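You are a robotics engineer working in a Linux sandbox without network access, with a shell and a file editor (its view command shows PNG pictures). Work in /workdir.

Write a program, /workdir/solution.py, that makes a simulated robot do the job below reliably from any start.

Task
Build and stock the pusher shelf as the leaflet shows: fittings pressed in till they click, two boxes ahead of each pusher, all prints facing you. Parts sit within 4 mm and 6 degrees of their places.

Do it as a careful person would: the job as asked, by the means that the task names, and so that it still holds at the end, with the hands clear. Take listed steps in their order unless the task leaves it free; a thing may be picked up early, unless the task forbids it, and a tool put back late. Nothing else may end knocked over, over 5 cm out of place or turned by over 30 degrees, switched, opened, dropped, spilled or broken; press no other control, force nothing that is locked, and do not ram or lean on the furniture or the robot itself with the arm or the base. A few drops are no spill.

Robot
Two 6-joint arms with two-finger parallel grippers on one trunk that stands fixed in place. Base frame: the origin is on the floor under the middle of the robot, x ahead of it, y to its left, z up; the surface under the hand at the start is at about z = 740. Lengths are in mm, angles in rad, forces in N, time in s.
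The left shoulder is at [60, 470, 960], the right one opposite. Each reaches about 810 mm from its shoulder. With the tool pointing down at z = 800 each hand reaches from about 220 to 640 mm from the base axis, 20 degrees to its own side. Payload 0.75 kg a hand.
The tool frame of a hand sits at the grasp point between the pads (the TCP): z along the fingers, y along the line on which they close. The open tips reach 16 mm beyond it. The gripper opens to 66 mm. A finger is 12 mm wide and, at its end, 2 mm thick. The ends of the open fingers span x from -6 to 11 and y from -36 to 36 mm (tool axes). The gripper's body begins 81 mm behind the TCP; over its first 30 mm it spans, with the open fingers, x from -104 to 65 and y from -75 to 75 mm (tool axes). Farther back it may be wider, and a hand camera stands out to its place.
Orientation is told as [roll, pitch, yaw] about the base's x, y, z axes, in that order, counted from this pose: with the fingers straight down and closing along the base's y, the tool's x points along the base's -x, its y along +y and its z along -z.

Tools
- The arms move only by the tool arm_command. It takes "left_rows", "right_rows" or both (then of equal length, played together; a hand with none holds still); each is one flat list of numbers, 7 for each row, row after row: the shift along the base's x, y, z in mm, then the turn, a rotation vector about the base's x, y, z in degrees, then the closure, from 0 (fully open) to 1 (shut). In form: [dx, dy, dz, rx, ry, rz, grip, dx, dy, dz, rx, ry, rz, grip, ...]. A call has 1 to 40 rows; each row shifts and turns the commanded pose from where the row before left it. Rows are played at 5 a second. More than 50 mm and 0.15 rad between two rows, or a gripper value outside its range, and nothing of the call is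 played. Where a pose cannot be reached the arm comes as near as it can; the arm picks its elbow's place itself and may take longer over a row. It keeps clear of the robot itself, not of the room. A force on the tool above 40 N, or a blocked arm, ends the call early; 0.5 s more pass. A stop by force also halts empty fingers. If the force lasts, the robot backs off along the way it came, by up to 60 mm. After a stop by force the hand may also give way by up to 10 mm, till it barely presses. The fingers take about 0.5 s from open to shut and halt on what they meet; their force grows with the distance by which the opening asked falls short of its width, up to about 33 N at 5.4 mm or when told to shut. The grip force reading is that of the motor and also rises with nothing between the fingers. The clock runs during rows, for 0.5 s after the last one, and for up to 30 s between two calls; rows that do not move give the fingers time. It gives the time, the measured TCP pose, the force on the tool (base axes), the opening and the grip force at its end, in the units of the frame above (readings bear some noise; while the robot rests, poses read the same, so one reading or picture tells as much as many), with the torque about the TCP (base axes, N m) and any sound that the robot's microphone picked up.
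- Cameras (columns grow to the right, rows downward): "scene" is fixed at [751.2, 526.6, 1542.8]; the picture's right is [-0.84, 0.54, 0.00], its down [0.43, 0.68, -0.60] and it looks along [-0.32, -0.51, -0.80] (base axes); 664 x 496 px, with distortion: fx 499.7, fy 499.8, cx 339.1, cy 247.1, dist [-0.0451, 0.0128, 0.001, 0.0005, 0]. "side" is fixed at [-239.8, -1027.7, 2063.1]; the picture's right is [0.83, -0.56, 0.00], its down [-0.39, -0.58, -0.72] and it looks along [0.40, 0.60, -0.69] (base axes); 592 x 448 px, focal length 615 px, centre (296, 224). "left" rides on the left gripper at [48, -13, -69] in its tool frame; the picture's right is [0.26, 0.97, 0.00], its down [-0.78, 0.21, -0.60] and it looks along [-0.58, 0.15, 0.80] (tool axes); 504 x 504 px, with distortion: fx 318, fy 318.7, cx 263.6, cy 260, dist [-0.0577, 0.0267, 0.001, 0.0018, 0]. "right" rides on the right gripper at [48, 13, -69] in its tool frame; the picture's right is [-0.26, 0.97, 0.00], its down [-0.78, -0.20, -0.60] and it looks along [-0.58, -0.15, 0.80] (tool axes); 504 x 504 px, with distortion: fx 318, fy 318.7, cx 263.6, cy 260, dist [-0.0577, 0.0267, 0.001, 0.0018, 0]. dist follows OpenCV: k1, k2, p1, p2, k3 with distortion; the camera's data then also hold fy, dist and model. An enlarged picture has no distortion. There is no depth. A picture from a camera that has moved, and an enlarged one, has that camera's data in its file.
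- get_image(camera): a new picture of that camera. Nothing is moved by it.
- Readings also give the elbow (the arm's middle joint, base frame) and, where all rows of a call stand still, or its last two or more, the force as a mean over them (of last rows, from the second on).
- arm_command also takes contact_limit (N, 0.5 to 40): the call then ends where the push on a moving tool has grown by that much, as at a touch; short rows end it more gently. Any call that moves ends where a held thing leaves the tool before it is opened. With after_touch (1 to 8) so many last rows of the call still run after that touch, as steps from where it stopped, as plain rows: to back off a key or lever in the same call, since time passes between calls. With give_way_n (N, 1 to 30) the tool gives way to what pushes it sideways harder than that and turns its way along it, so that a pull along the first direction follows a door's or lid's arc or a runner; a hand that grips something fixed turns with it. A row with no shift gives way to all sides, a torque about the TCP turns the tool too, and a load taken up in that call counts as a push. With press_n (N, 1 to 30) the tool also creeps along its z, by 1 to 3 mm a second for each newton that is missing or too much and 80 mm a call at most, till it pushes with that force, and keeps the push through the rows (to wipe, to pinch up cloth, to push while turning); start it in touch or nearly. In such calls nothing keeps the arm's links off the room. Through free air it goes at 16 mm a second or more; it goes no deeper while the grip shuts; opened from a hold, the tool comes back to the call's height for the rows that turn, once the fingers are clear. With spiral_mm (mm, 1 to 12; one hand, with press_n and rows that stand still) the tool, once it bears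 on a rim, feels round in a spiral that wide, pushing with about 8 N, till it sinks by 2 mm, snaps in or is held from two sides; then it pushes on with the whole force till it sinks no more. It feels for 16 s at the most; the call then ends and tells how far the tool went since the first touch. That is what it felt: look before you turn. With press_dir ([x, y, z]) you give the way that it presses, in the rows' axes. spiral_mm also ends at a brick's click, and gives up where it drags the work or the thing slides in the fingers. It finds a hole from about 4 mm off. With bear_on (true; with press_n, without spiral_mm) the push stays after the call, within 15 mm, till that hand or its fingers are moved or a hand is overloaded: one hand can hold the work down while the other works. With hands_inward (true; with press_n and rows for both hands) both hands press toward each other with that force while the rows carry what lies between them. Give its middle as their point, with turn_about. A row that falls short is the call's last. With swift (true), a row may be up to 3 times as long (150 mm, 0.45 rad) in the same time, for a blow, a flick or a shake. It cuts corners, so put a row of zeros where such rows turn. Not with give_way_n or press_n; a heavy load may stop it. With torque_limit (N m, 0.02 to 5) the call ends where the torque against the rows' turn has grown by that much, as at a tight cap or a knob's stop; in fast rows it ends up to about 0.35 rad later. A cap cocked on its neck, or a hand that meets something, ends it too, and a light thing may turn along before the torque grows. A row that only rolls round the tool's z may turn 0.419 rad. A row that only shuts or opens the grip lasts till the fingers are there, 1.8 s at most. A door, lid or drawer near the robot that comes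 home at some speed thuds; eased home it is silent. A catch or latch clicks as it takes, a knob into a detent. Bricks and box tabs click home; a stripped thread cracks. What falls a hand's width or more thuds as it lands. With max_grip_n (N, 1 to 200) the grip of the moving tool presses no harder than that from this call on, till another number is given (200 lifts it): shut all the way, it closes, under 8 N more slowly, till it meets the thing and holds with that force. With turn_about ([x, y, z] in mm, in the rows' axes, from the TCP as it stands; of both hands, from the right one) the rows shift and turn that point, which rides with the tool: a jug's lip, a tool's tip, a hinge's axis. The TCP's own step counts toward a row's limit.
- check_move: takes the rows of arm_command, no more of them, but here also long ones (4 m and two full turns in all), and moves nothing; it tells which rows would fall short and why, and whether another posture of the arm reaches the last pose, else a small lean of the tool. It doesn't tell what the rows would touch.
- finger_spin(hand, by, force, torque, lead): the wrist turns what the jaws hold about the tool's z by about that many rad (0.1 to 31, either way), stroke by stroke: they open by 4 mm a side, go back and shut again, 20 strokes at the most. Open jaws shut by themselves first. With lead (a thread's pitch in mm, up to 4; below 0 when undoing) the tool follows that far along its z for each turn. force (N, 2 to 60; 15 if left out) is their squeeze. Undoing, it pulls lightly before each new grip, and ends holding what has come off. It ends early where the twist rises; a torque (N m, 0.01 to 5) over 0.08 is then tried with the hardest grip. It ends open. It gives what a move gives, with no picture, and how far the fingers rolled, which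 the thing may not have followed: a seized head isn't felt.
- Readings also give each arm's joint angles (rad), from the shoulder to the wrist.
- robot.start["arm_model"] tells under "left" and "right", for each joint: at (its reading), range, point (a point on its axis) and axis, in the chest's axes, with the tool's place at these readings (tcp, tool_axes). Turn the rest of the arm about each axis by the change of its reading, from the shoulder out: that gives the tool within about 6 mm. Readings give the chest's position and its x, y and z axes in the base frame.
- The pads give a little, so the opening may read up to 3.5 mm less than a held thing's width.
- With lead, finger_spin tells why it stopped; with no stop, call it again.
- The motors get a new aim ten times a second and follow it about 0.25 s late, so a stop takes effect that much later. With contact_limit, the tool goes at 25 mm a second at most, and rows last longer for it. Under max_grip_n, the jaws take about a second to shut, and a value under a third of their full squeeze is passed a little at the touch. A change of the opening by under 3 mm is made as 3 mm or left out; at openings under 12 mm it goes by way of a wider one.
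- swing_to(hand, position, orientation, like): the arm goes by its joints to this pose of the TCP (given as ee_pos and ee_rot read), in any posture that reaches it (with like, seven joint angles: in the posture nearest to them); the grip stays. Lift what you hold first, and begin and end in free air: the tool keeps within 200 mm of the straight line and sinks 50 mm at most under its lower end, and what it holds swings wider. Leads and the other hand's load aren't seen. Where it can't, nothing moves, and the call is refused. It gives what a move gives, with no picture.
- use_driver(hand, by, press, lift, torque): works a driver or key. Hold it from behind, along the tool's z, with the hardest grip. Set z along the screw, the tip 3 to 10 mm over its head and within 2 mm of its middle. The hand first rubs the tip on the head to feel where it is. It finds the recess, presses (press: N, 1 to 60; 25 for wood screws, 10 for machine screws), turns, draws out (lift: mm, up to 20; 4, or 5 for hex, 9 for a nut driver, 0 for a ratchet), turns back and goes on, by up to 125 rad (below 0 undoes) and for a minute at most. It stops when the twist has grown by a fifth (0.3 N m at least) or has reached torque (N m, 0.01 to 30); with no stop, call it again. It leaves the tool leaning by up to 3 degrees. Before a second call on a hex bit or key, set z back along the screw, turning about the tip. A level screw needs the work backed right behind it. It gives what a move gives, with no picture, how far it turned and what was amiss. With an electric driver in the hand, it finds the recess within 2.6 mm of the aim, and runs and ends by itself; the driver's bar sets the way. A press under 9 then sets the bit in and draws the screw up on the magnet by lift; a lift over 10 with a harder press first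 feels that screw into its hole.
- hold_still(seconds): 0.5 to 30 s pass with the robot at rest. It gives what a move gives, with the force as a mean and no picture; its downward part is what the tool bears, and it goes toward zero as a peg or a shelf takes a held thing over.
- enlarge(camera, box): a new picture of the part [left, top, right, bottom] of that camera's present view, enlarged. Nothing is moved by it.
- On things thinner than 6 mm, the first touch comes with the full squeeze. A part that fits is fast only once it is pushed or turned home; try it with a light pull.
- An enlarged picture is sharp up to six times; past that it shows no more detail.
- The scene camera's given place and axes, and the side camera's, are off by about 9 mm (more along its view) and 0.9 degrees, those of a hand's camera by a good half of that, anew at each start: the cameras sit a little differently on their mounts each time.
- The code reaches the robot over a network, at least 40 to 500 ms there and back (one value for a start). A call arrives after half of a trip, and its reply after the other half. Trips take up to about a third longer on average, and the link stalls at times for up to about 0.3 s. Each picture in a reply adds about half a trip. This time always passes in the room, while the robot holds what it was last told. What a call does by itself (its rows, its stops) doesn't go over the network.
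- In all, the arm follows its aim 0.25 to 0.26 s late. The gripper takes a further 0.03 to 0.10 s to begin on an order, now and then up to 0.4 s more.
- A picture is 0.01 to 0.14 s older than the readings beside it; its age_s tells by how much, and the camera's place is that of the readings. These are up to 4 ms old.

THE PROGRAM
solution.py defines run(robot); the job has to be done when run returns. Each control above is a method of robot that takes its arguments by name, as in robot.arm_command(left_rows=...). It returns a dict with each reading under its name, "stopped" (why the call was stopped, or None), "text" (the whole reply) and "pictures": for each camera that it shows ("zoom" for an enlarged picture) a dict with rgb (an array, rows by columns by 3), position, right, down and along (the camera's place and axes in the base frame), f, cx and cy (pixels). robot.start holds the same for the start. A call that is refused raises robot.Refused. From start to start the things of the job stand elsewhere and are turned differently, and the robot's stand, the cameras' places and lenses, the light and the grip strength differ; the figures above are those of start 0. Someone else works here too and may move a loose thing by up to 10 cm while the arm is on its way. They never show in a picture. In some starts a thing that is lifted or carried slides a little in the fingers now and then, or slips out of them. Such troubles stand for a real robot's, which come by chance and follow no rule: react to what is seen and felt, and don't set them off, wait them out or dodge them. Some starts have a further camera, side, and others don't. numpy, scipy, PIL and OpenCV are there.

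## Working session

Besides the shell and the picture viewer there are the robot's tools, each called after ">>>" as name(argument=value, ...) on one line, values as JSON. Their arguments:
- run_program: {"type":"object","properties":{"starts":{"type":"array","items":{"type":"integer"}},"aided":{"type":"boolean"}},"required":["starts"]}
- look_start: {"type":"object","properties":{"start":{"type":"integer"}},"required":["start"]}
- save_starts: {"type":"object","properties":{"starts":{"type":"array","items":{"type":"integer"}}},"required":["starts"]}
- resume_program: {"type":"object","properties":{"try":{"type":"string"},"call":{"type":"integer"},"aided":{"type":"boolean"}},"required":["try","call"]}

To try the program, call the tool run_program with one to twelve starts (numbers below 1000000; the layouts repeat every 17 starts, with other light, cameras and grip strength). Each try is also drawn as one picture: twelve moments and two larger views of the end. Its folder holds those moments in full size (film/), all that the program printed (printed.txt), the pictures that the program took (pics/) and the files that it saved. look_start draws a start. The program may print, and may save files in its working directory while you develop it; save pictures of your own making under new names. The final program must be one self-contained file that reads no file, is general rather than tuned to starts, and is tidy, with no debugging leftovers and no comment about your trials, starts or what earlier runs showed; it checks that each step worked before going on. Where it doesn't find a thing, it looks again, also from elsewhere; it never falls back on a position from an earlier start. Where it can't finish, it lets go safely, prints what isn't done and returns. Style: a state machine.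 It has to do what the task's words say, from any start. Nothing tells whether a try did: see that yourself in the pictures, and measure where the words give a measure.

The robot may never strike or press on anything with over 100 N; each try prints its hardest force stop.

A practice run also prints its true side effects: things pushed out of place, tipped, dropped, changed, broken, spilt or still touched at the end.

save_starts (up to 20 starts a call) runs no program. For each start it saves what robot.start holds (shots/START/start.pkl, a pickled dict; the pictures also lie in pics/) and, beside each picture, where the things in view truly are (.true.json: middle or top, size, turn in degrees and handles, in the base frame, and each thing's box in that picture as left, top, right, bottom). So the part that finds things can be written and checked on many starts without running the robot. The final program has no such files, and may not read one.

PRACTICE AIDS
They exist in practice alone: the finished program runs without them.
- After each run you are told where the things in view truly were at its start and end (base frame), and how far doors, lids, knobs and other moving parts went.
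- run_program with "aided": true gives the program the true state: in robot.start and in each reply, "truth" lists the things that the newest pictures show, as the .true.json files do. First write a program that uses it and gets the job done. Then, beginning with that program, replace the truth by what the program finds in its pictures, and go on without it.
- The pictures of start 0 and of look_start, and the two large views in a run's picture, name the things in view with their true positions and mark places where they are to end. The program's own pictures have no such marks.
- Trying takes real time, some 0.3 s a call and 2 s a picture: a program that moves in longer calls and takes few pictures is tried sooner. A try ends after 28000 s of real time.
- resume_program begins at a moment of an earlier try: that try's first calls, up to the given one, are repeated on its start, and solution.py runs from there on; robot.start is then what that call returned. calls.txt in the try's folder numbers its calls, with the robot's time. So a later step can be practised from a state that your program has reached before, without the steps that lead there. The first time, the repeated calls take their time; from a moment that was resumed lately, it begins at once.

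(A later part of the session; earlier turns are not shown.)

```bash
cd /workdir; cat src/e_plan.py
```

```text
# ---------------------------------------------------------------------------------------------- planning

BUILDER, HELPER = "right", "left"
OTHER = {"left": "right", "right": "left"}
HOME = {side: solve_joints(side, shift(330, 400 * SIGN[side], 1040) @ TOOL_DOWN) for side in SIGN}
FACING_ROBOT = -90 * DEG
UNFIT = -1000.0

Leg = namedtuple("Leg", "side grip target")
Plan = namedtuple("Plan", "score thing step legs")


def levelled(tools):
    """Tool poses rolled about the fingertips until these are nearly at one height, and kept above the table."""
    roll = np.arctan(tools[..., Z, Y] / np.minimum(tools[..., Z, Z], -1e-6))
    tips = tools @ shift(*TIP) @ turn(X, np.clip(roll, -3.5 * DEG, 3.5 * DEG) - roll)
    lowest = tips[..., Z, 3] - 4.8 * abs(tips[..., Z, X]) - 25 * abs(tips[..., Z, Y])
    return shift(z=np.maximum(TABLE - 1 - lowest, 0)) @ tips @ shift(*-TIP)


def one_grip(family, index):
    return family._replace(pose=family.pose[index], merit=family.merit[index])


class World:
    """Where everything is, and what the arms can do among it."""

    def __init__(self, arms):
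        self.arms = arms
        self.deck = self.stand = None
        self.things = []
        self.bounds = np.array([[200.0, -520.0], [850.0, 580.0]])
        self.random = np.random.default_rng(0)

    @property
    def holders(self):
        return {arm.load.thing: arm for arm in self.arms.values() if arm.load}

    @property
    def built(self):
        return [thing for thing in self.things if thing.base and thing.base is self.deck]

    @property
    def loose(self):
        """The parts that are still to be built in and that no hand holds."""
        wanted = {step.kind for step in STEPS}
        return [thing for thing in self.things if thing.kind in wanted and thing not in (*self.built, *self.holders)]

    @property
    def aboard(self):
        """The parts that are on the deck, in their seats or not."""
        return self.built + [thing for thing in self.loose if not thing.base and thing.hull.gap(self.deck.hull, 5) < 5
                             and thing.hull.corners()[..., Z].min() > TABLE + 3]

    def local_pose(self, thing):
        """A thing's pose in the frame of what carries it: a tool, a base or the table."""
        return self.holders[thing].load.pose if thing in self.holders else thing.seat if thing.base else thing.pose

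    def likely_pose(self, thing):
        """The same before a new look: fingers and slots hold a thing straight, whatever the last look told."""
        if thing in self.holders:
            return squared(self.holders[thing].load.pose, self.holders[thing].load.grip)
        return IN_STAND[thing.kind] if thing.base and thing.base is self.stand else self.local_pose(thing)

    def set_local_poses(self, poses):
        """Sets such poses, and moves held and seated things along with what carries them."""
        for thing, pose in poses.items():
            thing.pose = pose
        for thing, arm in self.holders.items():
            arm.load = arm.load._replace(pose=poses.get(thing, arm.load.pose))
            thing.pose = arm.tool @ arm.load.pose
        for thing in self.things:
            if thing.base:
                thing.put_on(thing.base, poses.get(thing, thing.seat))

    def on_deck(self, thing):
        return invert(self.deck.pose) @ thing.pose

    def expect_in_stand(self, kinds):
        for kind in kinds:
            self.things.append(Thing(kind, None))
            self.things[-1].put_on(self.stand, IN_STAND[kind])

    def has_room_for(self, thing):
        """Whether a thing could be where it seems to be: not inside another one, nor behind the leaflet's foot."""
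        boards = [other for other in self.things if other.kind == "leaflet"]
        places = [apply(invert(board.pose), thing.middle) for board in boards]
        return (thing.hull.gap(join([other.hull for other in self.things if other not in boards]), 5) > -3
                and not any(abs(x) < 210 and y > -5 for x, y, _ in places))

    def obstacles(self, *left_out):
        """The things, what may stand beyond them to either side, and the plate that the arms stand on."""
        (_, right), (_, left) = self.bounds
        beyond = blocks(BLACK, (200, 1000, right - 400, right - 45, TABLE, TABLE + 90),
                        (200, 1000, left + 45, left + 400, TABLE, TABLE + 40))
        return join([thing.hull for thing in self.things if thing not in (*left_out, *self.holders)]) + beyond + ROBOT_PLATE

    # -- single poses and ways between them

    def rate(self, side, ways, opening, obstacles, touched=None):
        """How good each way (a row of tool poses) is: the room around the hand, in the joints, and little lean."""
        joints = solve_joints(side, ways)
        room = joint_room(joints).min(1)
        scores = np.full(len(ways), UNFIT)
        fit_ones = np.flatnonzero((room > 0) & (ways[:, :, Z, Z].max(1) < -0.6))
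        body = arm_blocks(side, joints[fit_ones], opening)
        gap = body.gap(obstacles, 8).min(1, initial=8)
        clear = (gap > 0.5) & (HAND.at(ways[fit_ones]).gap(TABLE_TOP + self.deck.hull, 6).min(1, initial=6) > 5)
        if touched:
            clear &= body.gap(touched, 2).min(1, initial=2) > 1
        lean = np.arccos(-ways[fit_ones, -1, Z, Z].clip(-1, 1))
        scores[fit_ones] = np.where(clear, 4 * np.sqrt(abs(gap)) + 20 * np.minimum(room[fit_ones], 0.3) - 7 * lean, UNFIT)
        return scores

    def route(self, arm, goal):
        """Joint angles that lead the arm clear of everything to its goal, or None."""
        side, start = arm.side, arm.joints
        obstacles = self.obstacles() + TABLE_TOP + self.arms[OTHER[side]].blocks().grown(20)
        ends = np.array([start, goal])
        tools, end_gaps = tool_pose(side, ends), arm.blocks(ends).gap(obstacles, 25)

        def is_clear(first, last, care):
            joints = np.linspace(first, last, int(abs(last - first).max() / 0.03) + 2)
            away = norm(apply(tool_pose(side, joints), TIP)[:, None] - apply(tools, TIP))
            needed = np.minimum(18 * care, (end_gaps - 3 + 0.25 * care * away).min(1))
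            return (arm.blocks(joints).gap(obstacles, 20) >= needed).all()

        def exits(end, tool, care):
            options = solve_joints(side, np.array([raised(side, tool @ shift(z=-back), height) for back, height
                                                   in ((0, 40), (0, 90), (0, 150), (80, 0), (80, 70))]))
            return [end] + [joints for joints in options if joint_room(joints) > -0.1 and is_clear(end, joints, care)]

        for care in (1, 0.45):
            pairs = list(itertools.product(*(exits(end, tool, care) for end, tool in zip(ends, tools))))
            ways = [[start, first, *via, last, goal] for first, last in pairs
                    for via in ([], [HOME[side]], [(HOME[side] + (first + last) / 2) / 2])]
            for way in sorted(ways, key=lambda way: norm(np.diff(way, axis=0) * [3, 3, 3, 1, 1, 0.5]).sum()):
                if all(is_clear(first, last, care) for first, last in zip(way[1:-2], way[2:-1])):
                    return [last for first, last in zip(way, way[1:]) if abs(last - first).max() > 1e-4] or [goal]
        return None

    def viewpoint(self, arm, target, azimuth, elevation, distance, roll=0.0, points=None, also=NOTHING):
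        """Joint angles from which the hand's camera sees the target about as asked, and sees these points."""
        tried = np.array(list(itertools.product((0, -15, 15, -30, 30, -50, 50), (0, -10, 10, -20, 20), (0, -50, 50, 110), (0, -35, 35))))
        azimuths, elevations, distances, rolls = (tried + (azimuth, elevation, distance, roll)).T
        cameras = (shift(*target) @ turn(Z, azimuths * DEG) @ turn(Y, elevations * DEG) @ shift(x=-distances)
                   @ turn(X, rolls * DEG) @ turn(Y, -18 * DEG) @ make_pose([[0, 0, 1], [1, 0, 0], [0, 1, 0]], (0, 0, 0)))
        joints = solve_joints(arm.side, cameras @ invert(arm.mount))
        costs = norm(tried * [1, 1.3, 0.25, 0.6])
        obstacles = self.obstacles() + TABLE_TOP + also.grown(15)
        best, least = None, np.inf
        for k in (k for k in np.argsort(costs) if joint_room(joints[k]) > 0.08):
            if costs[k] >= least:
                break
            if arm.blocks(joints[k]).gap(obstacles, 31) > 30:
                hidden = 0
                if points is not None:
                    rays = points - cameras[k, :3, 3]
                    scene = join([thing.parts for thing in self.things]) + also
                    hidden = (scene.trace(cameras[k, :3, 3], unit(rays))[0] < norm(rays) - 3).mean()
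                if costs[k] + 120 * hidden < least:
                    best, least = joints[k], costs[k] + 120 * hidden
        return best

    def touch(self, side, thing, point, slide=(0, 0, 0)):
        """The best grip, with its merit, for the shut fingertips to press on a point of a thing and slide it."""
        place = apply(thing.pose, point)
        toward = np.arctan2(*(place - SHOULDER[side])[1::-1])
        way, lean, spin = np.array(list(itertools.product((0, -30, 30), range(0, 51, 5), range(0, 360, 20)))).T * DEG
        tips = turn(Z, toward + way) @ turn(Y, -lean) @ turn(Z, spin) @ TOOL_DOWN
        tools = shift(*place) @ tips @ shift(4.8 * np.clip(tips[:, Z, X] / 0.1, -1, 1)) @ shift(*-TIP)
        under = thing.shape.hull.at(shift(z=-4) @ thing.pose)
        scores = self.rate(side, np.stack([shift(z=30) @ tools, tools], 1), 0, self.obstacles(thing, self.deck), under)
        scores += np.minimum(self.rate(side, shift(*slide) @ tools[:, None], 0, self.obstacles(thing, self.deck)), 0)
        thinnest = thing.shape.hull.halves[-1, :2].argmin()
        across = abs(tools[:, :3, Y] @ thing.pose[:3, thinnest])
        if thing.kind == "track":
            scores += 8 * across
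        elif thing.shape.hull.halves[-1, thinnest] < 3 and thing.pose[Z, Z] > 0.9:
            scores += UNFIT * (across > 0.45)
        scores -= 8 * lean + 0.5 * abs(solve_joints(side, tools)[:, 5] - self.arms[side].joints[5])
        return Grip(invert(thing.pose) @ tools[scores.argmax()], 0, 0, scores.max())

    # -- grips

    def pick_scores(self, side, thing, pose, wanted=None):
        """For each family of grips, how well each (wanted) one takes the thing at this pose."""
        scores, obstacles = [], self.obstacles(thing)
        for k, family in enumerate(GRIPS[thing.kind]):
            tools = pose @ family.pose
            chosen = (abs(tools[:, Z, Y]) < 0.2) & (tools[:, Z, Z] < -0.6) & (True if wanted is None else wanted[k] > UNFIT / 2)
            ways = shift(z=np.array([50, 22, 0])) @ levelled(tools[chosen])[:, None]
            scores.append(np.full(len(tools), UNFIT))
            scores[k][chosen] = family.merit[chosen] + self.rate(side, ways, family.opening, obstacles, thing.shape.hull.at(pose))
        return scores

    def seat_scores(self, thing, step, flip):
        """The same for bringing the thing to its seat."""
        poses = self.deck.pose @ way_in(step) @ turn(Z, flip)
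        yielding = [other for other in self.built if (step.kind, other.kind) == ("fence", "track")
                    or step.kind == "strip" or step.kind in BOX_LOOKS and abs(other.seat - step.seat)[X, 3] < 5]
        obstacles = self.obstacles(thing, self.deck, *yielding)
        scores = [np.full(len(family.pose), UNFIT) for family in GRIPS[thing.kind]]
        for k, family in enumerate(GRIPS[thing.kind][:2 if thing.kind == "track" else 1]):
            scores[k] = family.merit + self.rate(BUILDER, poses @ family.pose[:, None], family.width + 7, obstacles)
        return scores

    @staticmethod
    def best_grip(thing, *score_lists):
        sums = [sum(scores) for scores in zip(*score_lists)]
        k = int(np.argmax([scores.max() for scores in sums]))
        return sums[k].max(), one_grip(GRIPS[thing.kind][k], sums[k].argmax())

    @staticmethod
    def good_grips(thing, scores, count):
        ranked = sorted(((score, k, i) for k, family in enumerate(scores) for i, score in enumerate(family)
                         if score > UNFIT / 2), reverse=True)
        return [(score, one_grip(GRIPS[thing.kind][k], i)) for score, k, i in ranked[:count]]

    # -- whole transfers

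    def spots(self, thing, up, obstacles, sides):
        """Free places within these arms' reach where the thing could lie with a given side up, the best first."""
        places = self.random.uniform(*self.bounds, (12000, 2))
        reaches = np.array([norm(places - SHOULDER[side][:2]) for side in sides])
        yaws = self.random.integers(0, 4, len(places)) * np.pi / 2 + self.random.choice([0, 0, 0, -0.3, 0.3, 0.75], len(places))
        poses = on_table(*places.T, yaws) @ max(thing.shape.rests, key=lambda rest: rest[Z, :3] @ up)
        corners = np.array([apply(poses, corner)[:, :2] for corner in thing.shape.hull.corners().reshape(-1, 3)])
        inside = ((corners >= self.bounds[0]) & (corners <= self.bounds[1])).all((0, 2)) & (reaches.max(0) < 700)
        gaps = thing.shape.hull.at(poses[inside]).gap(obstacles, 30)
        costs = np.maximum(reaches, 540).sum(0)[inside] + 0.1 * norm(places[inside] - thing.pose[:2, 3]) - 3 * gaps
        return poses[inside][[k for k in np.argsort(costs)[:1500] if gaps[k] > 11]]

    def plan_by_table(self, thing, seats=None, keep_out=NOTHING):
        """Puts the thing down where the builder can take it for its seat; without seats, just out of the way."""
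        best = Plan(UNFIT, thing, None, [])
        for side in SIGN:
            picks = self.pick_scores(side, thing, thing.pose)
            if max(map(np.max, picks)) < UNFIT / 2:
                continue
            tested = 0
            for pose in self.spots(thing, thing.pose[Z, :3], self.obstacles(thing) + keep_out, (side, BUILDER if seats else side))[:400]:
                score, grip = self.best_grip(thing, picks, self.pick_scores(side, thing, pose, picks))
                if seats and score > best.score:
                    score = min(score, max(self.best_grip(thing, seat, self.pick_scores(BUILDER, thing, pose, seat))[0] for seat in seats))
                if score > best.score:
                    best = Plan(score, thing, None, [Leg(side, grip, pose)])
                tested += best.score > UNFIT / 2
                if tested > 50:
                    break
        return best

    def plan_put_down(self, arm):
        """Gets rid of what an arm holds: back into the stand, or onto a free place."""
        thing, grip, _ = arm.load
        obstacles = self.obstacles(thing)
        slots = [self.stand.pose @ IN_STAND[thing.kind]] if thing.kind in IN_STAND else []
        for poses in (slots, self.spots(thing, -grip.pose[:3, Z], obstacles, [arm.side])):
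            tools = np.array(poses).reshape(-1, 1, 4, 4) @ grip.pose
            scores = self.rate(arm.side, shift(z=np.array([50, 22, 0])) @ tools, grip.opening, obstacles)
            if scores.max(initial=UNFIT) > UNFIT / 2:
                return Plan(scores.max(), thing, None, [Leg(arm.side, grip, poses[scores.argmax()])])
        raise Trouble(f"there is no place to put the {thing.kind} down")

    def plan_drag(self, thing):
        """Draws a flat thing with a fingertip to where a hand can take it."""
        best = Plan(UNFIT, thing, None, [])
        middle = thing.shape.hull.poses[-1, :3, 3] + thing.shape.hull.halves[-1] * np.round(thing.pose[Z, :3])
        for side, bearing, length in itertools.product(SIGN, np.arange(0, 360, 20) * DEG, (50, 90, 130, 170, 220, 280)):
            slide = length * np.array([np.cos(bearing), np.sin(bearing), 0])
            poses = between(thing.pose, shift(*slide) @ thing.pose, 8)
            gaps = thing.shape.hull.at(poses).gap(self.obstacles(thing), 25)
            score = max(map(np.max, self.pick_scores(side, thing, poses[-1]))) + 0.3 * gaps[2:].min() - length / 40
            if score > best.score and gaps.min() > min(8, gaps[0] - 1):
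                grip = self.touch(side, thing, middle, slide)
                if grip.merit > UNFIT / 2:
                    best = Plan(score, thing, None, [Leg(side, grip, poses)])
        return best

    def meeting(self, thing, grips):
        """The best pose in the air for the thing to pass between hands with these grips, and its score."""
        left, right = (grips[side].pose[:3, Z] for side in ("left", "right"))
        down, across = unit(left + right), unit(right - left)
        upright = make_pose([np.cross(across, -down), across, -down], (0, 0, 0))
        middle = np.mean([apply(grip.pose, TIP) for grip in grips.values()], 0)
        x, y, yaw, pitch, roll = np.array(list(itertools.product(
            (380, 470), (-40, 40), (-0.7, -0.35, 0, 0.35, 0.7), (0, -0.35, -0.7), (-0.4, 0, 0.4)))).T
        poses = shift(x, y, TABLE + 190) @ turn(Z, yaw) @ turn(Y, pitch) @ turn(X, roll) @ upright @ shift(*-middle)
        joints = {side: solve_joints(side, (poses @ grip.pose)[:, None] @ shift(z=np.array([0, -70]))) for side, grip in grips.items()}
        room = np.minimum(*(joint_room(way).min(1) for way in joints.values()))
        for k in (k for k in np.argsort(-room)[:6] if room[k] > 0.05):
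            bodies = [arm_blocks(side, joints[side][k, 0], grips[side].opening) for side in SIGN]
            if (bodies[0].gap(bodies[1], 8) > 7
                    and (bodies[0] + bodies[1] + thing.shape.hull.at(poses[k])).gap(self.obstacles(thing), 26) > 25):
                return 20 * min(room[k], 0.3), poses[k]
        return UNFIT, None

    def handovers(self, thing, giver, held, taken):
        """Ways to pass the thing from one of the held grips to one of the taken ones: score, both grips, pose."""
        pairs = []
        for (first, give), (second, take) in itertools.product(held, taken):
            if -0.5 < give.pose[:3, Z] @ take.pose[:3, Z] < 0.62 and norm(apply(give.pose, TIP) - apply(take.pose, TIP)) > 25:
                pairs.append((first + second, give, take))
        found = []
        for score, give, take in sorted(pairs, key=lambda pair: -pair[0])[:400]:
            hands = [(fingers(grip.opening) + HAND).at(grip.pose) for grip in (give, take)]
            gap = hands[0].gap(hands[1], 25)
            if gap > 10:
                room, pose = self.meeting(thing, {giver: give, OTHER[giver]: take})
                if pose is not None:
                    found.append((score + room + 0.3 * gap - 13.5, give, take, pose))
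                if len(found) > 12:
                    break
        return found

    def plan_by_hand(self, thing, step, picks, seat, flip):
        """Passes the thing from the helper to the builder; if need be from the builder to the helper first."""
        target = step.seat @ turn(Z, flip)
        finals = self.good_grips(thing, seat, 40)
        plans = [Plan(score, thing, step, [Leg(HELPER, give, pose), Leg(BUILDER, take, target)]) for score, give, take, pose
                 in self.handovers(thing, HELPER, self.good_grips(thing, picks[HELPER], 80), finals)]
        if not plans and max(map(np.max, picks[BUILDER])) > UNFIT / 2:
            every = self.good_grips(thing, [family.merit + self.random.uniform(8, 14, len(family.merit))
                                            for family in GRIPS[thing.kind]], 400)
            for score, middle, take, second in self.handovers(thing, HELPER, every, finals[:10]):
                plans += [Plan(min(score, other) - 5, thing, step,
                               [Leg(BUILDER, give, first), Leg(HELPER, middle, second), Leg(BUILDER, take, target)])
                          for other, give, _, first in self.handovers(thing, BUILDER, self.good_grips(thing, picks[BUILDER], 40), [(12, middle)])]
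        return max(plans, key=lambda plan: plan.score, default=Plan(UNFIT, thing, step, []))

    def plan_part(self, steps, things, direct_only=False):
        """The best plan to bring one of the things toward the seat of one of the steps."""
        flips = (0, np.pi) if things[0].kind in REVERSIBLE else (0,)
        seats = [(step, flip, self.seat_scores(things[0], step, flip)) for step in steps for flip in flips]
        seats = [entry for entry in seats if max(map(np.max, entry[2])) > UNFIT / 2]
        picks = {thing: {side: self.pick_scores(side, thing, thing.pose) for side in SIGN} for thing in things}
        plans = [Plan(UNFIT, None, None, [])]
        for thing, (step, flip, seat) in itertools.product(things, seats):
            score, grip = self.best_grip(thing, picks[thing][BUILDER], seat)
            plans.append(Plan(score, thing, step, [Leg(BUILDER, grip, step.seat @ turn(Z, flip))]))
        for thing in sorted(things, key=lambda thing: -max(map(np.max, picks[thing][HELPER] + picks[thing][BUILDER]))):
            if direct_only or not seats or max(plan.score for plan in plans) > 14:
                break
            first = [entry for entry in seats if entry[0] is seats[0][0]]
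            if thing.pose[Z, Z] > 0.9 and thing.kind not in IN_STAND:
                plan = self.plan_by_table(thing, [seat for _, _, seat in first])
                plans.append(plan._replace(score=plan.score - 4 - 10 * thing.moves))
            if max(plan.score for plan in plans) < 14:
                for step, flip, seat in first:
                    plan = self.plan_by_hand(thing, step, picks[thing], seat, flip)
                    plans.append(plan._replace(score=plan.score - 8))
        if seats and not direct_only and max(plan.score for plan in plans) < UNFIT / 2:
            plans += [self.plan_drag(thing) for thing in things if thing.hull.corners()[..., Z].max() < TABLE + 20]
        best = max(plans, key=lambda plan: plan.score)
        return best if best.score > UNFIT / 2 else None

    # -- the deck's place

    @staticmethod
    def stretch(deck_poses):
        """How far the builder has to reach for the far side of the deck."""
        return norm(apply(deck_poses, (DIVIDER_X[0], -10, 0))[..., :2] - SHOULDER[BUILDER][:2])

    @property
    def deck_is_placed(self):
        """Whether it faces the robot within reach; once the building is under way, more is let pass."""
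        stretch, askew, gap = (680, 12 * DEG, -5) if len(self.built) > 3 else (655, 4 * DEG, 8)
        return (self.stretch(self.deck.pose) < stretch and abs(wrap(yaw_of(self.deck.pose) - FACING_ROBOT)) < askew
                and self.deck.hull.gap(self.stand.hull, 20) > gap)

    def deck_way(self):
        """Poses that slide and turn the deck to a place within reach; for each, the things in its way."""
        (x, y), yaw = self.deck.pose[:2, 3], yaw_of(self.deck.pose)
        angle = wrap(FACING_ROBOT - yaw)
        hull = self.deck.shape.hull
        fixed = join([thing.hull for thing in self.things if thing.kind in ("stand", "leaflet")])
        loose = [thing for thing in self.loose if not thing.base]
        grid = np.array(list(itertools.product(np.arange(380, 660, 12.0), np.arange(-240, 140, 15.0))))
        goals = on_table(*grid.T, FACING_ROBOT)
        ends = grid[(self.stretch(goals) < 642) & (hull.at(goals).gap(fixed, 25) > 22)]
        pivots = np.array([[x, y]])
        if abs(angle) > 12 * DEG:
            turning = hull.at(on_table(grid[:, :1], grid[:, 1:], yaw + np.linspace(0, angle, 9))).gap(fixed, 30).min(1)
            pivots = np.concatenate([pivots, grid[turning > min(12, turning.max() - 2)]])

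        def way(pivot, end):
            marks = np.array([(x, y, yaw), (*pivot, yaw), (*pivot, yaw + angle), (*end, yaw + angle)])
            marks = marks[[0, 3]] if len(pivots) == 1 else marks
            return on_table(*np.concatenate([marks[:1]] + [np.linspace(a, b, int(norm((b - a) * [1, 1, 145]) / 12) + 2)[1:]
                                                            for a, b in zip(marks, marks[1:])]).T)

        def length(pivot, end):
            return norm(pivot - (x, y)) + norm(end - pivot) + 0.8 * max(self.stretch(on_table(*end, FACING_ROBOT)), 600)

        options = [(pivot, end) for pivot in pivots for end in sorted(ends, key=lambda end: length(pivot, end))[:60 // len(pivots) + 2]]
        best, least = None, np.inf
        for pivot, end in sorted(options, key=lambda option: length(*option))[:300]:
            poses = way(pivot, end)
            swept = hull.at(poses)
            gaps = swept.gap(fixed, 8)
            if length(pivot, end) < least and gaps.min() >= min(7, gaps[0] - 1):
                gaps = np.array([swept.gap(thing.hull, 14) for thing in loose])
                blocked = gaps < np.minimum(13, gaps[:, :1] - 1)
                cost = length(pivot, end) + sum((50 if thing.kind == "track" else 110) * row.any() for thing, row in zip(loose, blocked))
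                if cost < least:
                    best, least = (poses, [[loose[i] for i in np.flatnonzero(column)] for column in blocked.T]), cost
        if best is None:
            raise Trouble("there is no room to bring the deck within reach")
        return best

    def plan_stroke(self, poses):
        """The hand and grip that take the deck farthest along these poses, and the poses that they manage."""
        riders = join([thing.shape.hull.at(thing.seat) for thing in self.built])
        obstacles, plans = self.obstacles(self.deck, *self.built), []
        for side, family in itertools.product(SIGN, GRIPS["deck"]):
            usable = np.flatnonzero((fingers(family.opening) + HAND).at(family.pose).gap(riders, 3) > 2)
            ways = poses @ family.pose[usable, None]
            counts = np.cumprod(joint_room(solve_joints(side, ways)) > 0.05, 1).sum(1)
            marks = np.linspace(0, np.maximum(counts - 1, 0), 7, axis=1).astype(int)
            ways, ends = ways[np.arange(len(ways))[:, None], marks], poses[marks[:, -1]]
            levers, travel = apply(ways[:, 0], TIP)[:, :2] - poses[0, :2, 3], unit(ends[:, :2, 3] - poses[0, :2, 3])
            askew = (abs(levers[:, X] * travel[:, Y] - levers[:, Y] * travel[:, X])
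                     + 2 * norm(levers) * np.minimum(abs(wrap(yaw_of(ends) - yaw_of(poses[0]))), 0.4))
            scores = 0.5 * self.rate(side, np.concatenate([shift(z=40) @ ways[:, :1], ways], 1), family.opening, obstacles)
            scores += 14 * counts / len(poses) + family.merit[usable] - askew / 8 + UNFIT * (counts < min(4, len(poses)))
            scores += self.random.normal(0, 0.3 * min(self.deck.moves, 5), len(scores))
            plans += [Plan(scores[k], self.deck, None, [Leg(side, one_grip(family, usable[k]), poses[:counts[k]])])
                      for k in np.flatnonzero(scores > UNFIT / 4)]
        return max(plans, key=lambda plan: plan.score, default=None)

    def plan_clearing(self, things, keep_out):
        """Takes one of the things out of a zone, or else takes away a box that fills its only place."""
        boxes = [thing for thing in self.loose if thing.kind in BOX_LOOKS]
        for thing in things:
            plan = self.plan_by_table(thing, keep_out=keep_out)
            if plan.score > UNFIT / 2:
                return plan
        for thing, box in itertools.product(things, boxes):
            if box is not thing and box.moves < 2:
                without = copy.copy(self)
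                without.things = [other for other in self.things if other is not box]
                wish = without.plan_by_table(thing, keep_out=keep_out)
                if wish.score > UNFIT / 2:
                    places = [thing.shape.hull.at(pose).grown(15) for pose in (thing.pose, wish.legs[0].target)]
                    plan = self.plan_by_table(box, keep_out=keep_out + join(places))
                    if plan.score > UNFIT / 2:
                        return plan
        return None

    def plan_deck(self, track_steps):
        """What to do next to get the deck to its place: slide it, or clear its way."""
        poses, blockers = self.deck_way()
        free = next((k for k, things in enumerate(blockers) if things), len(poses))
        if free == len(poses):
            return self.plan_stroke(poses)
        in_the_way = list(dict.fromkeys(thing for things in blockers for thing in things))
        tracks = [thing for thing in in_the_way if thing.kind == "track"]
        squared = abs(wrap(yaw_of(poses[0]) - FACING_ROBOT)) < 6 * DEG
        seating = self.plan_part(track_steps, tracks, direct_only=True) if tracks and squared else None
        if seating and seating.score > 25:
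            return seating
        swept = join([self.deck.shape.hull.at(pose).grown(4) for pose in (*poses[::2], poses[-1])])
        return self.plan_clearing(in_the_way, swept) or free > 4 and self.plan_stroke(poses[:free - 1]) or seating
```

```bash
cd /workdir; cat src/b_shapes.py
```

```text
# ------------------------------------------------------------------------------------------------ blocks

class Blocks:
    """Rectangular blocks: the poses of their middles, their half sizes and their looks."""

    def __init__(self, poses, halves, looks):
        self.poses, self.halves, self.looks = poses, halves, looks

    def __add__(self, other):
        return Blocks(np.concatenate([self.poses, other.poses], -3), np.concatenate([self.halves, other.halves]),
                      np.concatenate([self.looks, other.looks]))

    def __getitem__(self, chosen):
        return Blocks(self.poses[..., chosen, :, :], self.halves[chosen], self.looks[chosen])

    def at(self, pose):
        return Blocks(pose[..., None, :, :] @ self.poses, self.halves, self.looks)

    def grown(self, margin):
        return Blocks(self.poses, self.halves + margin, self.looks)

    def corners(self):
        signs = np.array(list(itertools.product((-1, 1), repeat=3)))
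        return apply(self.poses[:, None], signs * self.halves[:, None])

    def gap(self, others, limit):
        """For each pose in the stack, the least distance to the other blocks (at most the limit)."""
        stack = self.poses.shape[:-3]
        mine = self.poses.reshape((int(np.prod(stack)),) + self.poses.shape[-3:])
        reach, span = (abs(poses[..., :3, :3]) @ halves[..., None] for poses, halves in
                       ((mine, self.halves), (others.poses, others.halves)))
        near = True
        for axis in (X, Y, Z):
            near = near & (abs(mine[..., axis, 3:] - others.poses[:, axis, 3]) < reach[..., axis, :] + span[:, axis, 0] + limit)
        case, i, j = np.nonzero(near)
        relative = invert(mine[case, i]) @ others.poses[j]
        axes = np.swapaxes(relative[:, :3, :3], 1, 2)
        crossed = np.cross(np.eye(3)[:, None], axes[:, None]).reshape(-1, 9, 3)
        tests = np.concatenate([np.broadcast_to(np.eye(3), axes.shape), axes, unit(crossed)], 1)
        apart = (abs(tests @ relative[:, :3, 3:]) - abs(tests) @ self.halves[i, :, None]
                 - abs(tests @ relative[:, :3, :3]) @ others.halves[j, :, None])[..., 0]
        gaps = np.full(len(mine), float(limit))
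        np.minimum.at(gaps, case, np.where(norm(tests) > 0.5, apart, -np.inf).max(1))
        return gaps.reshape(stack)

    def trace(self, eye, rays):
        """For each ray from the eye, the distance to the first opaque block and the colour seen."""
        rotations = self.poses[:, :3, :3]
        origins = ((eye - self.poses[:, :3, 3])[:, None] @ rotations)
        slopes = 1 / (rays @ rotations + 1e-12)
        middle, half = -origins * slopes, self.halves[:, None] * abs(slopes)
        entries = middle - half
        depths = entries.max(-1)
        depths[(depths > (middle + half).min(-1)) | (depths < 0)] = 1e5
        opacity = self.looks[:, 3:]
        block, ray = np.where(opacity == 1, depths, 2e5).argmin(0), np.arange(len(rays))
        face = entries[block, ray].argmax(-1)
        normals = -rotations[block, :, face] * np.sign(slopes[block, ray, face])[:, None]
        colours = self.looks[block, :3] * (0.68 + normals @ [0.02, 0.01, 0.32])[:, None]
        for clear in np.flatnonzero(opacity < 1):
            colours += (depths[clear] < depths[block, ray])[:, None] * opacity[clear] * (self.looks[clear, :3] - colours)
        return depths[block, ray], colours


def blocks(look, *extents):
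    """Blocks of one look (red, green and blue beside the table's grey, and opacity) from x, y and z ranges."""
    ranges = np.array(extents, float).reshape(-1, 3, 2)
    return Blocks(make_pose(np.eye(3), ranges.mean(-1)), np.diff(ranges)[..., 0] / 2, np.tile(look, (len(ranges), 1)))


def join(parts):
    return sum(parts, NOTHING)


BLACK, GREY, WHITE = (0.31, 0.29, 0.27, 1), (1.1, 1.08, 1.08, 1), (1.4, 1.38, 1.36, 1)
CLEAR, CREAM, WOOD, YELLOW = (0.62, 0.74, 0.73, 0.3), (1.27, 1.2, 1.12, 1), (1.32, 1.07, 0.77, 1), (1.5, 1.3, 0.3, 1)
BOX_LOOKS = {"teal": (0.5, 1.03, 1.01, 1), "purple": (0.9, 0.63, 1.11, 1), "orange": (1.5, 0.92, 0.5, 1)}
NOTHING = blocks(BLACK)
TABLE_TOP = blocks((0.93, 0.93, 0.93, 1), (0, 2000, -2000, 2000, TABLE - 100, TABLE))
ROBOT_PLATE = blocks(BLACK, (-200, 190, -800, 800, TABLE, 840))


# ------------------------------------------------------------------------------------------------- robot

FINGER = join([blocks(BLACK, (-1.4 - 0.36 * end, 8.2 + 0.28 * end, *sorted((0, side * (2 + 0.36 * start))),
                              -end / np.cos(slant), -start / np.cos(slant))).at(shift(y=1 - side, z=TIP[Z]) @ turn(X, slant))
               for start, end in ((0, 10), (10, 26), (26, 48)) for side, slant in ((1, 4 * DEG), (-1, 25 * DEG))])
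FINGER += blocks(BLACK, (-23, 30, 4, 25, -80, -32))
HAND = blocks(BLACK, (-24, 34, -75, 75, -112, -79), (42, 74, -40, 40, -100, -55), (-108, -20, -32, 32, -150, -95),
              (-36, 50, -48, 48, -215, -100))
LIMBS = (blocks(BLACK, (-35, 80, -35, 35, 0, 335)), blocks(BLACK, (-32, 32, -40, 40, -35, 320)))


def fingers(opening):
    """Both fingers in the tool frame."""
    finger = FINGER.at(shift(y=max(opening, 0) / 2))
    return finger + finger.at(np.diag([1.0, -1.0, 1.0, 1.0]))


def arm_blocks(side, joints, opening):
    upper, fore, _, tool = link_poses(side, joints)
    return (fingers(opening) + HAND).at(tool) + LIMBS[0].at(upper) + LIMBS[1].at(fore)


# ------------------------------------------------------------------------------------------------ things

TRACK_X, DIVIDER_X = (-70.2, -14.1, 42.0), (-98.2, -42.1, 14.0, 70.0)
DECK_TOP, POCKET_FLOOR, POCKET_Y = 16.0, 11.0, 8.1


def deck_blocks():
    edges = sorted([x + side * 15.65 for x in TRACK_X for side in (-1, 1)]
                   + [x + side * 7.55 for x in DIVIDER_X for side in (-1, 1)] + [-114, 114])
    ribs = [(left, right, -62.8, 79, 11, 16) for left, right in zip(edges[::2], edges[1::2])]
    return blocks(BLACK, *ribs, (-114, 114, -88.5, 88.5, 0, 5), (-114, 114, -66.9, 88.5, 5, 11),
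                  (-114, 114, 79, 88.5, 11, 16), (-114, 114, -66.9, -62.8, 11, 16),
                  (-105, 77, -78.8, -71.5, 5, 16), (-114, 114, -88.5, -82.6, 5, 16), (-114, -105, -82.6, -66.9, 5, 16),
                  (77, 90.5, -82.6, -66.9, 5, 16), (105.5, 114, -82.6, -66.9, 5, 16),
                  (90.5, 105.5, -82.6, -79.8, 5, 16), (90.5, 105.5, -69.2, -66.9, 5, 16))


class Shape:
    """What a kind of thing looks like, what room it takes and how it can lie on the table."""

    def __init__(self, parts, hue, tips=(), hull=None, slides=None):
        self.parts, self.hue, self.hull = parts, hue, hull or parts
        self.rests = [self.grounded(tip) for tip in (np.eye(4), *tips)]
        axes, signs = np.eye(3), np.array(list(itertools.product((-1, 1), repeat=2)))
        self.length = axes[parts.halves[0].argmax()]
        self.slides = np.array([(0, 0, 0), *(slides or (-13 * self.length, 13 * self.length))])
        across = np.array([a * axes[(k + 1) % 3] + b * axes[(k + 2) % 3] for k in range(3) for a, b in signs])
        along = np.repeat(axes, 4, 0)
        self.ends = [apply(parts.poses[:, None], (across + side * along) * parts.halves[:, None]).reshape(-1, 3)
                     for side in (-1, 1)]

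    def grounded(self, tip):
        """The shape tipped, with its middle over the origin and its lowest point on the table."""
        corners = self.hull.at(tip).corners().reshape(-1, 3)
        middle = (corners.min(0) + corners.max(0)) / 2 * (not np.allclose(tip, np.eye(4)))
        return shift(-middle[X], -middle[Y], -corners[:, Z].min()) @ tip

    def pieces(self, length):
        """The edges of the blocks, cut into pieces of about this length."""
        start, end = self.ends
        counts = np.round(norm(end - start) / length + 0.1).astype(int)
        edge = np.repeat(np.arange(len(counts)), counts)
        index = np.arange(len(edge)) - (np.cumsum(counts) - counts)[edge]
        step = (end - start)[edge] / counts[edge, None]
        return start[edge] + index[:, None] * step, start[edge] + (index[:, None] + 1) * step


def tipped(axis, *angles):
    return [turn(axis, angle * DEG) for angle in angles]


STRIP = blocks(WHITE, (-90, 90, -1.5, 1.5, 0, 36))
SHAPES = {
    "deck": Shape(deck_blocks(), "dark", hull=blocks(BLACK, (-114, 114, -88.5, 88.5, 0, DECK_TOP)),
                  slides=[(x, 0, 0) for x in (-56, -28, -14, 14, 28, 56)] + [(0, -13, 0), (0, 13, 0)]),
    "slab": Shape(blocks(BLACK, (-114, 114, -88.5, 88.5, 0, DECK_TOP)), "dark"),
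    "leaflet": Shape(blocks(WHITE, (-210, 210, 0, 2, 0, 305)).at(turn(X, -32 * DEG)), "pale"),
    "stand": Shape(blocks(WOOD, (-130, 130, -35, 35, 0, 15)), "wood"),
    "track": Shape(blocks(GREY, (-15, 15, -70, 70, 0, 9), (-15, 15, 62, 70, 9, 21))
                   + blocks(WHITE, (-13, 13, -67, -63.5, 9, 61.5), (-13, 13, -63.5, -43.5, 9, 13.5),
                            (-6, 6, -58, -48, 13.5, 26))
                   + blocks(CREAM, (-4, 4, -43.5, 62, 9, 9.4)), "pale", tipped(Y, 90, -90)),
    "divider": Shape(blocks(WHITE, (-7, 7, -70, 70, 0, 5)) + blocks(CLEAR, (-1.2, 1.2, -70, 70, 5, 44)), "pale",
                     tipped(Y, 98.4)),
    "fence": Shape(blocks(CLEAR, (-90, 90, -2, 2, 0, 55)), "pale", tipped(X, 90)),
    "strip": Shape(STRIP + join([blocks(look, (x - 26.2, x + 26.2, -1.52, -1.48, 22.7, 34))
                                 for x, look in zip((-56.1, 0, 56.1), BOX_LOOKS.values())]), "pale", tipped(X, 90, -90), hull=STRIP),
    "flag": Shape(blocks(GREY, (-7, 7, -5, 5, 0, 26)) + blocks(YELLOW, (-19.5, 19.5, -1, 1, 26, 86)), "yellow",
                  tipped(X, 93.5, -93.5)),
    **{hue: Shape(blocks(look, (-24, 24, -14, 14, 0, 82)), hue, tipped(X, 90, -90) + tipped(Y, 90, -90))
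       for hue, look in BOX_LOOKS.items()},
}


class Thing:
    """A thing on the table, in a hand, or in a seat on a base: the stand or the deck."""

    def __init__(self, kind, pose):
        self.kind, self.shape, self.pose = kind, SHAPES[kind], pose
        self.base = self.seat = None
        self.moves = 0

    def put_on(self, base, seat):
        """From now on the thing goes along with the deck or the stand."""
        self.base, self.seat, self.pose = base, seat, base.pose @ seat

    @property
    def parts(self):
        return self.shape.parts.at(self.pose)

    @property
    def hull(self):
        return self.shape.hull.at(self.pose)

    @property
    def middle(self):
        return self.hull.corners().mean((0, 1))

    def outline(self, view, scene):
        """The pieces of its edges that the view shows, and the step in colour to expect across each."""
        eye = view.pose[:3, 3]
        distance = norm(self.middle - eye)
        start, end = self.shape.pieces(np.clip(12 * distance / view.focal[0], 3, 14))
        first, last = apply(self.pose, start) - eye, apply(self.pose, end) - eye
        middle = (first + last) / 2
        shown = view.shows(first + eye) & view.shows(last + eye) & (norm(np.cross(unit(first), unit(last))) * view.focal[0] > 2)
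        if not shown.any():
            return start[shown], end[shown], start[shown]
        aside, middle = 0.35 * unit(np.cross(last, first))[shown], middle[shown]
        offsets = scene.poses[:, :3, 3] - eye
        in_the_way = norm(np.cross(offsets[:, None], unit(middle))).min(1) < norm(scene.halves) + 1
        depths, colours = scene[in_the_way].trace(eye, unit(np.concatenate([middle - aside, middle + aside])))
        depths, colours = depths.reshape(2, -1), colours.reshape(2, -1, 3)
        step = (colours[1] - colours[0]) / colours.mean((0, 2))[:, None]
        seen = (depths.min(0) > norm(middle) - 2.5) & ((norm(step) > 0.005) | (abs(depths[1] - depths[0]) > 3))
        return start[shown][seen], end[shown][seen], step[seen]


# -------------------------------------------------------------------------------------------------- grips

Grip = namedtuple("Grip", "pose width opening merit")
DOWN = (0, 0, -1)


def pinches(across, width, tips, toward=DOWN, play=16, merit=0.0, flush=False):
    """Grips that close along an axis of a thing, with the fingertips at these places, at several leans.

    In a flush grip it is the lower corner of the tips that keeps its depth as the tool leans.
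    """
    poses, merits = [], []
    for (*tip, worth), lean, flip in itertools.product(tips, np.arange(-45, 46, 7.5) * DEG, (1, -1)):
        closing = flip * np.eye(3)[across]
        place = np.array(tip) - flush * 4.8 * abs(np.sin(lean)) * np.array(toward)
        poses.append(make_pose(np.column_stack([np.cross(closing, toward), closing, toward]), place)
                     @ turn(Y, lean) @ shift(*-TIP))
        merits.append(merit + worth - flush * 4 * abs(lean))
    return Grip(np.array(poses), width, min(width + play, FULL_OPENING), np.array(merits))


def from_both_faces(across, width, face, depth, tips, **options):
    """Flush grips for a thing that lies on either of two opposite faces."""
    return [pinches(across, width, [np.array(tip) + side * depth * np.eye(4)[face] for tip in tips],
                    tuple(side * np.eye(3)[face]), flush=True, **options) for side in (1, -1)]


def along_x(z, *places):
    return [(x, 0, z, -abs(x) / 14) for x in places]


def along_y(z, *places):
    return [(0, y, z, -abs(y) / 14) for y in places]


GRIPS = {
    "deck": [pinches(across, width, [(x, y, 11.8, -np.hypot(x, y) / 12) for x in xs for y in ys], play=11, flush=True)
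             for across, width, xs, ys in ((X, 41, TRACK_X, (-40, -20, 0, 25, 50)), (X, 36.5, [95.8], (-20, 5, 30)),
                                           (X, 8.2, [-109.9], (-20, 5, 30)), (Y, 25.7, TRACK_X, [-75.6]), (Y, 9.5, TRACK_X, [83.8]))],
    "track": [pinches(X, 30, along_y(5.2, -15, 0, 15, 30), flush=True), pinches(Y, 3.5, [(0, -65.2, 47, 0)], merit=-8),
              *from_both_faces(Y, 3.5, X, 0, [(0, -65.2, 40, -8)])],
    "divider": [pinches(X, 2.4, along_y(30, -50, -25, -12, 0, 12, 25, 50)),
                *from_both_faces(Z, 44, X, 7.5, along_y(22, -50, -35, 0, 35, 50))],
    "fence": [pinches(Y, 4, along_x(41, -80, -56, 0, 56, 80)),
              *from_both_faces(Z, 55, Y, 2.5, along_x(27.5, -65, -40, 0, 40, 65))],
    "strip": [pinches(Y, 3, along_x(27, -75, -50, -25, 0, 25, 50, 75), play=13),
              *from_both_faces(Z, 36, Y, 2, along_x(18, -65, -40, 0, 40, 65))],
    "flag": [pinches(Y, 10, [(0, 0, 15, 0)], flush=True), pinches(Y, 2, [(0, 0, 70, 0)], merit=-4),
             *from_both_faces(X, 14, Y, 3, [(0, 0, 8, 0)])],
    **dict.fromkeys(BOX_LOOKS, [pinches(Y, 28, [(0, 0, 65, 0)], flush=True), pinches(X, 48, [(0, 0, 60, 0)], merit=-2),
                                *from_both_faces(X, 48, Y, 2, [(0, 0, z, -2) for z in (18, 41, 64)]),
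                                *from_both_faces(Y, 28, X, -4, [(0, 0, z, -2) for z in (18, 41, 64)])]),
}


# -------------------------------------------------------------------------------------------- the leaflet

Step = namedtuple("Step", "stage name kind seat")
LANES = ("left", "middle", "right")
STEPS = [
    *(Step(1, f"{lane} track", "track", shift(x, POCKET_Y, POCKET_FLOOR)) for lane, x in zip(LANES, TRACK_X)),
    *(Step(2, f"divider {n}", "divider", shift(x, POCKET_Y, POCKET_FLOOR)) for n, x in enumerate(DIVIDER_X, 1)),
    Step(3, "fence", "fence", shift(-14, -69.2, 5)),
    *(Step(4 + 2 * lane + row, f"{('first', 'second')[row]} {hue} box", hue, shift(TRACK_X[lane], -53.2, 20.2))
      for lane, hue in enumerate(BOX_LOOKS) for row in (0, 1)),
    Step(10, "price strip", "strip", shift(-14, -80.7, 5.5)),
    Step(11, "flag", "flag", shift(98, -74.5, 6.5)),
]
IN_STAND = {"fence": shift(-30, 20, 4), "strip": shift(-30, -20, 6), "flag": shift(112, 0, 4)}
REVERSIBLE, CLICKING = ("divider",), ("track", "divider", "fence", "flag")


def way_in(step):
    """The part's poses on the deck, from where it waits to where it is let go.

    The strip leans forward, so that the rear finger clears the fence and the boxes.
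    """
    if step.kind in BOX_LOOKS:
        second = step.name.startswith("second")
        return np.array([shift(step.seat[X, 3], y, z) for y, z in
                         ((-92 if second else -84, 66), (-48, 66), (-49, 39 if second else 21))])
    rim = DECK_TOP - step.seat[Z, 3]
    if step.kind == "strip":
        return np.array([shift(0, y, z) @ step.seat @ turn(X, 14 * DEG) for y, z in ((-2, 60), (-2, rim + 3), (0, 0))])
    return np.array([shift(z=z) @ step.seat for z in ({"track": 24, "flag": 30}.get(step.kind, 52), rim + 3, 0)])
```

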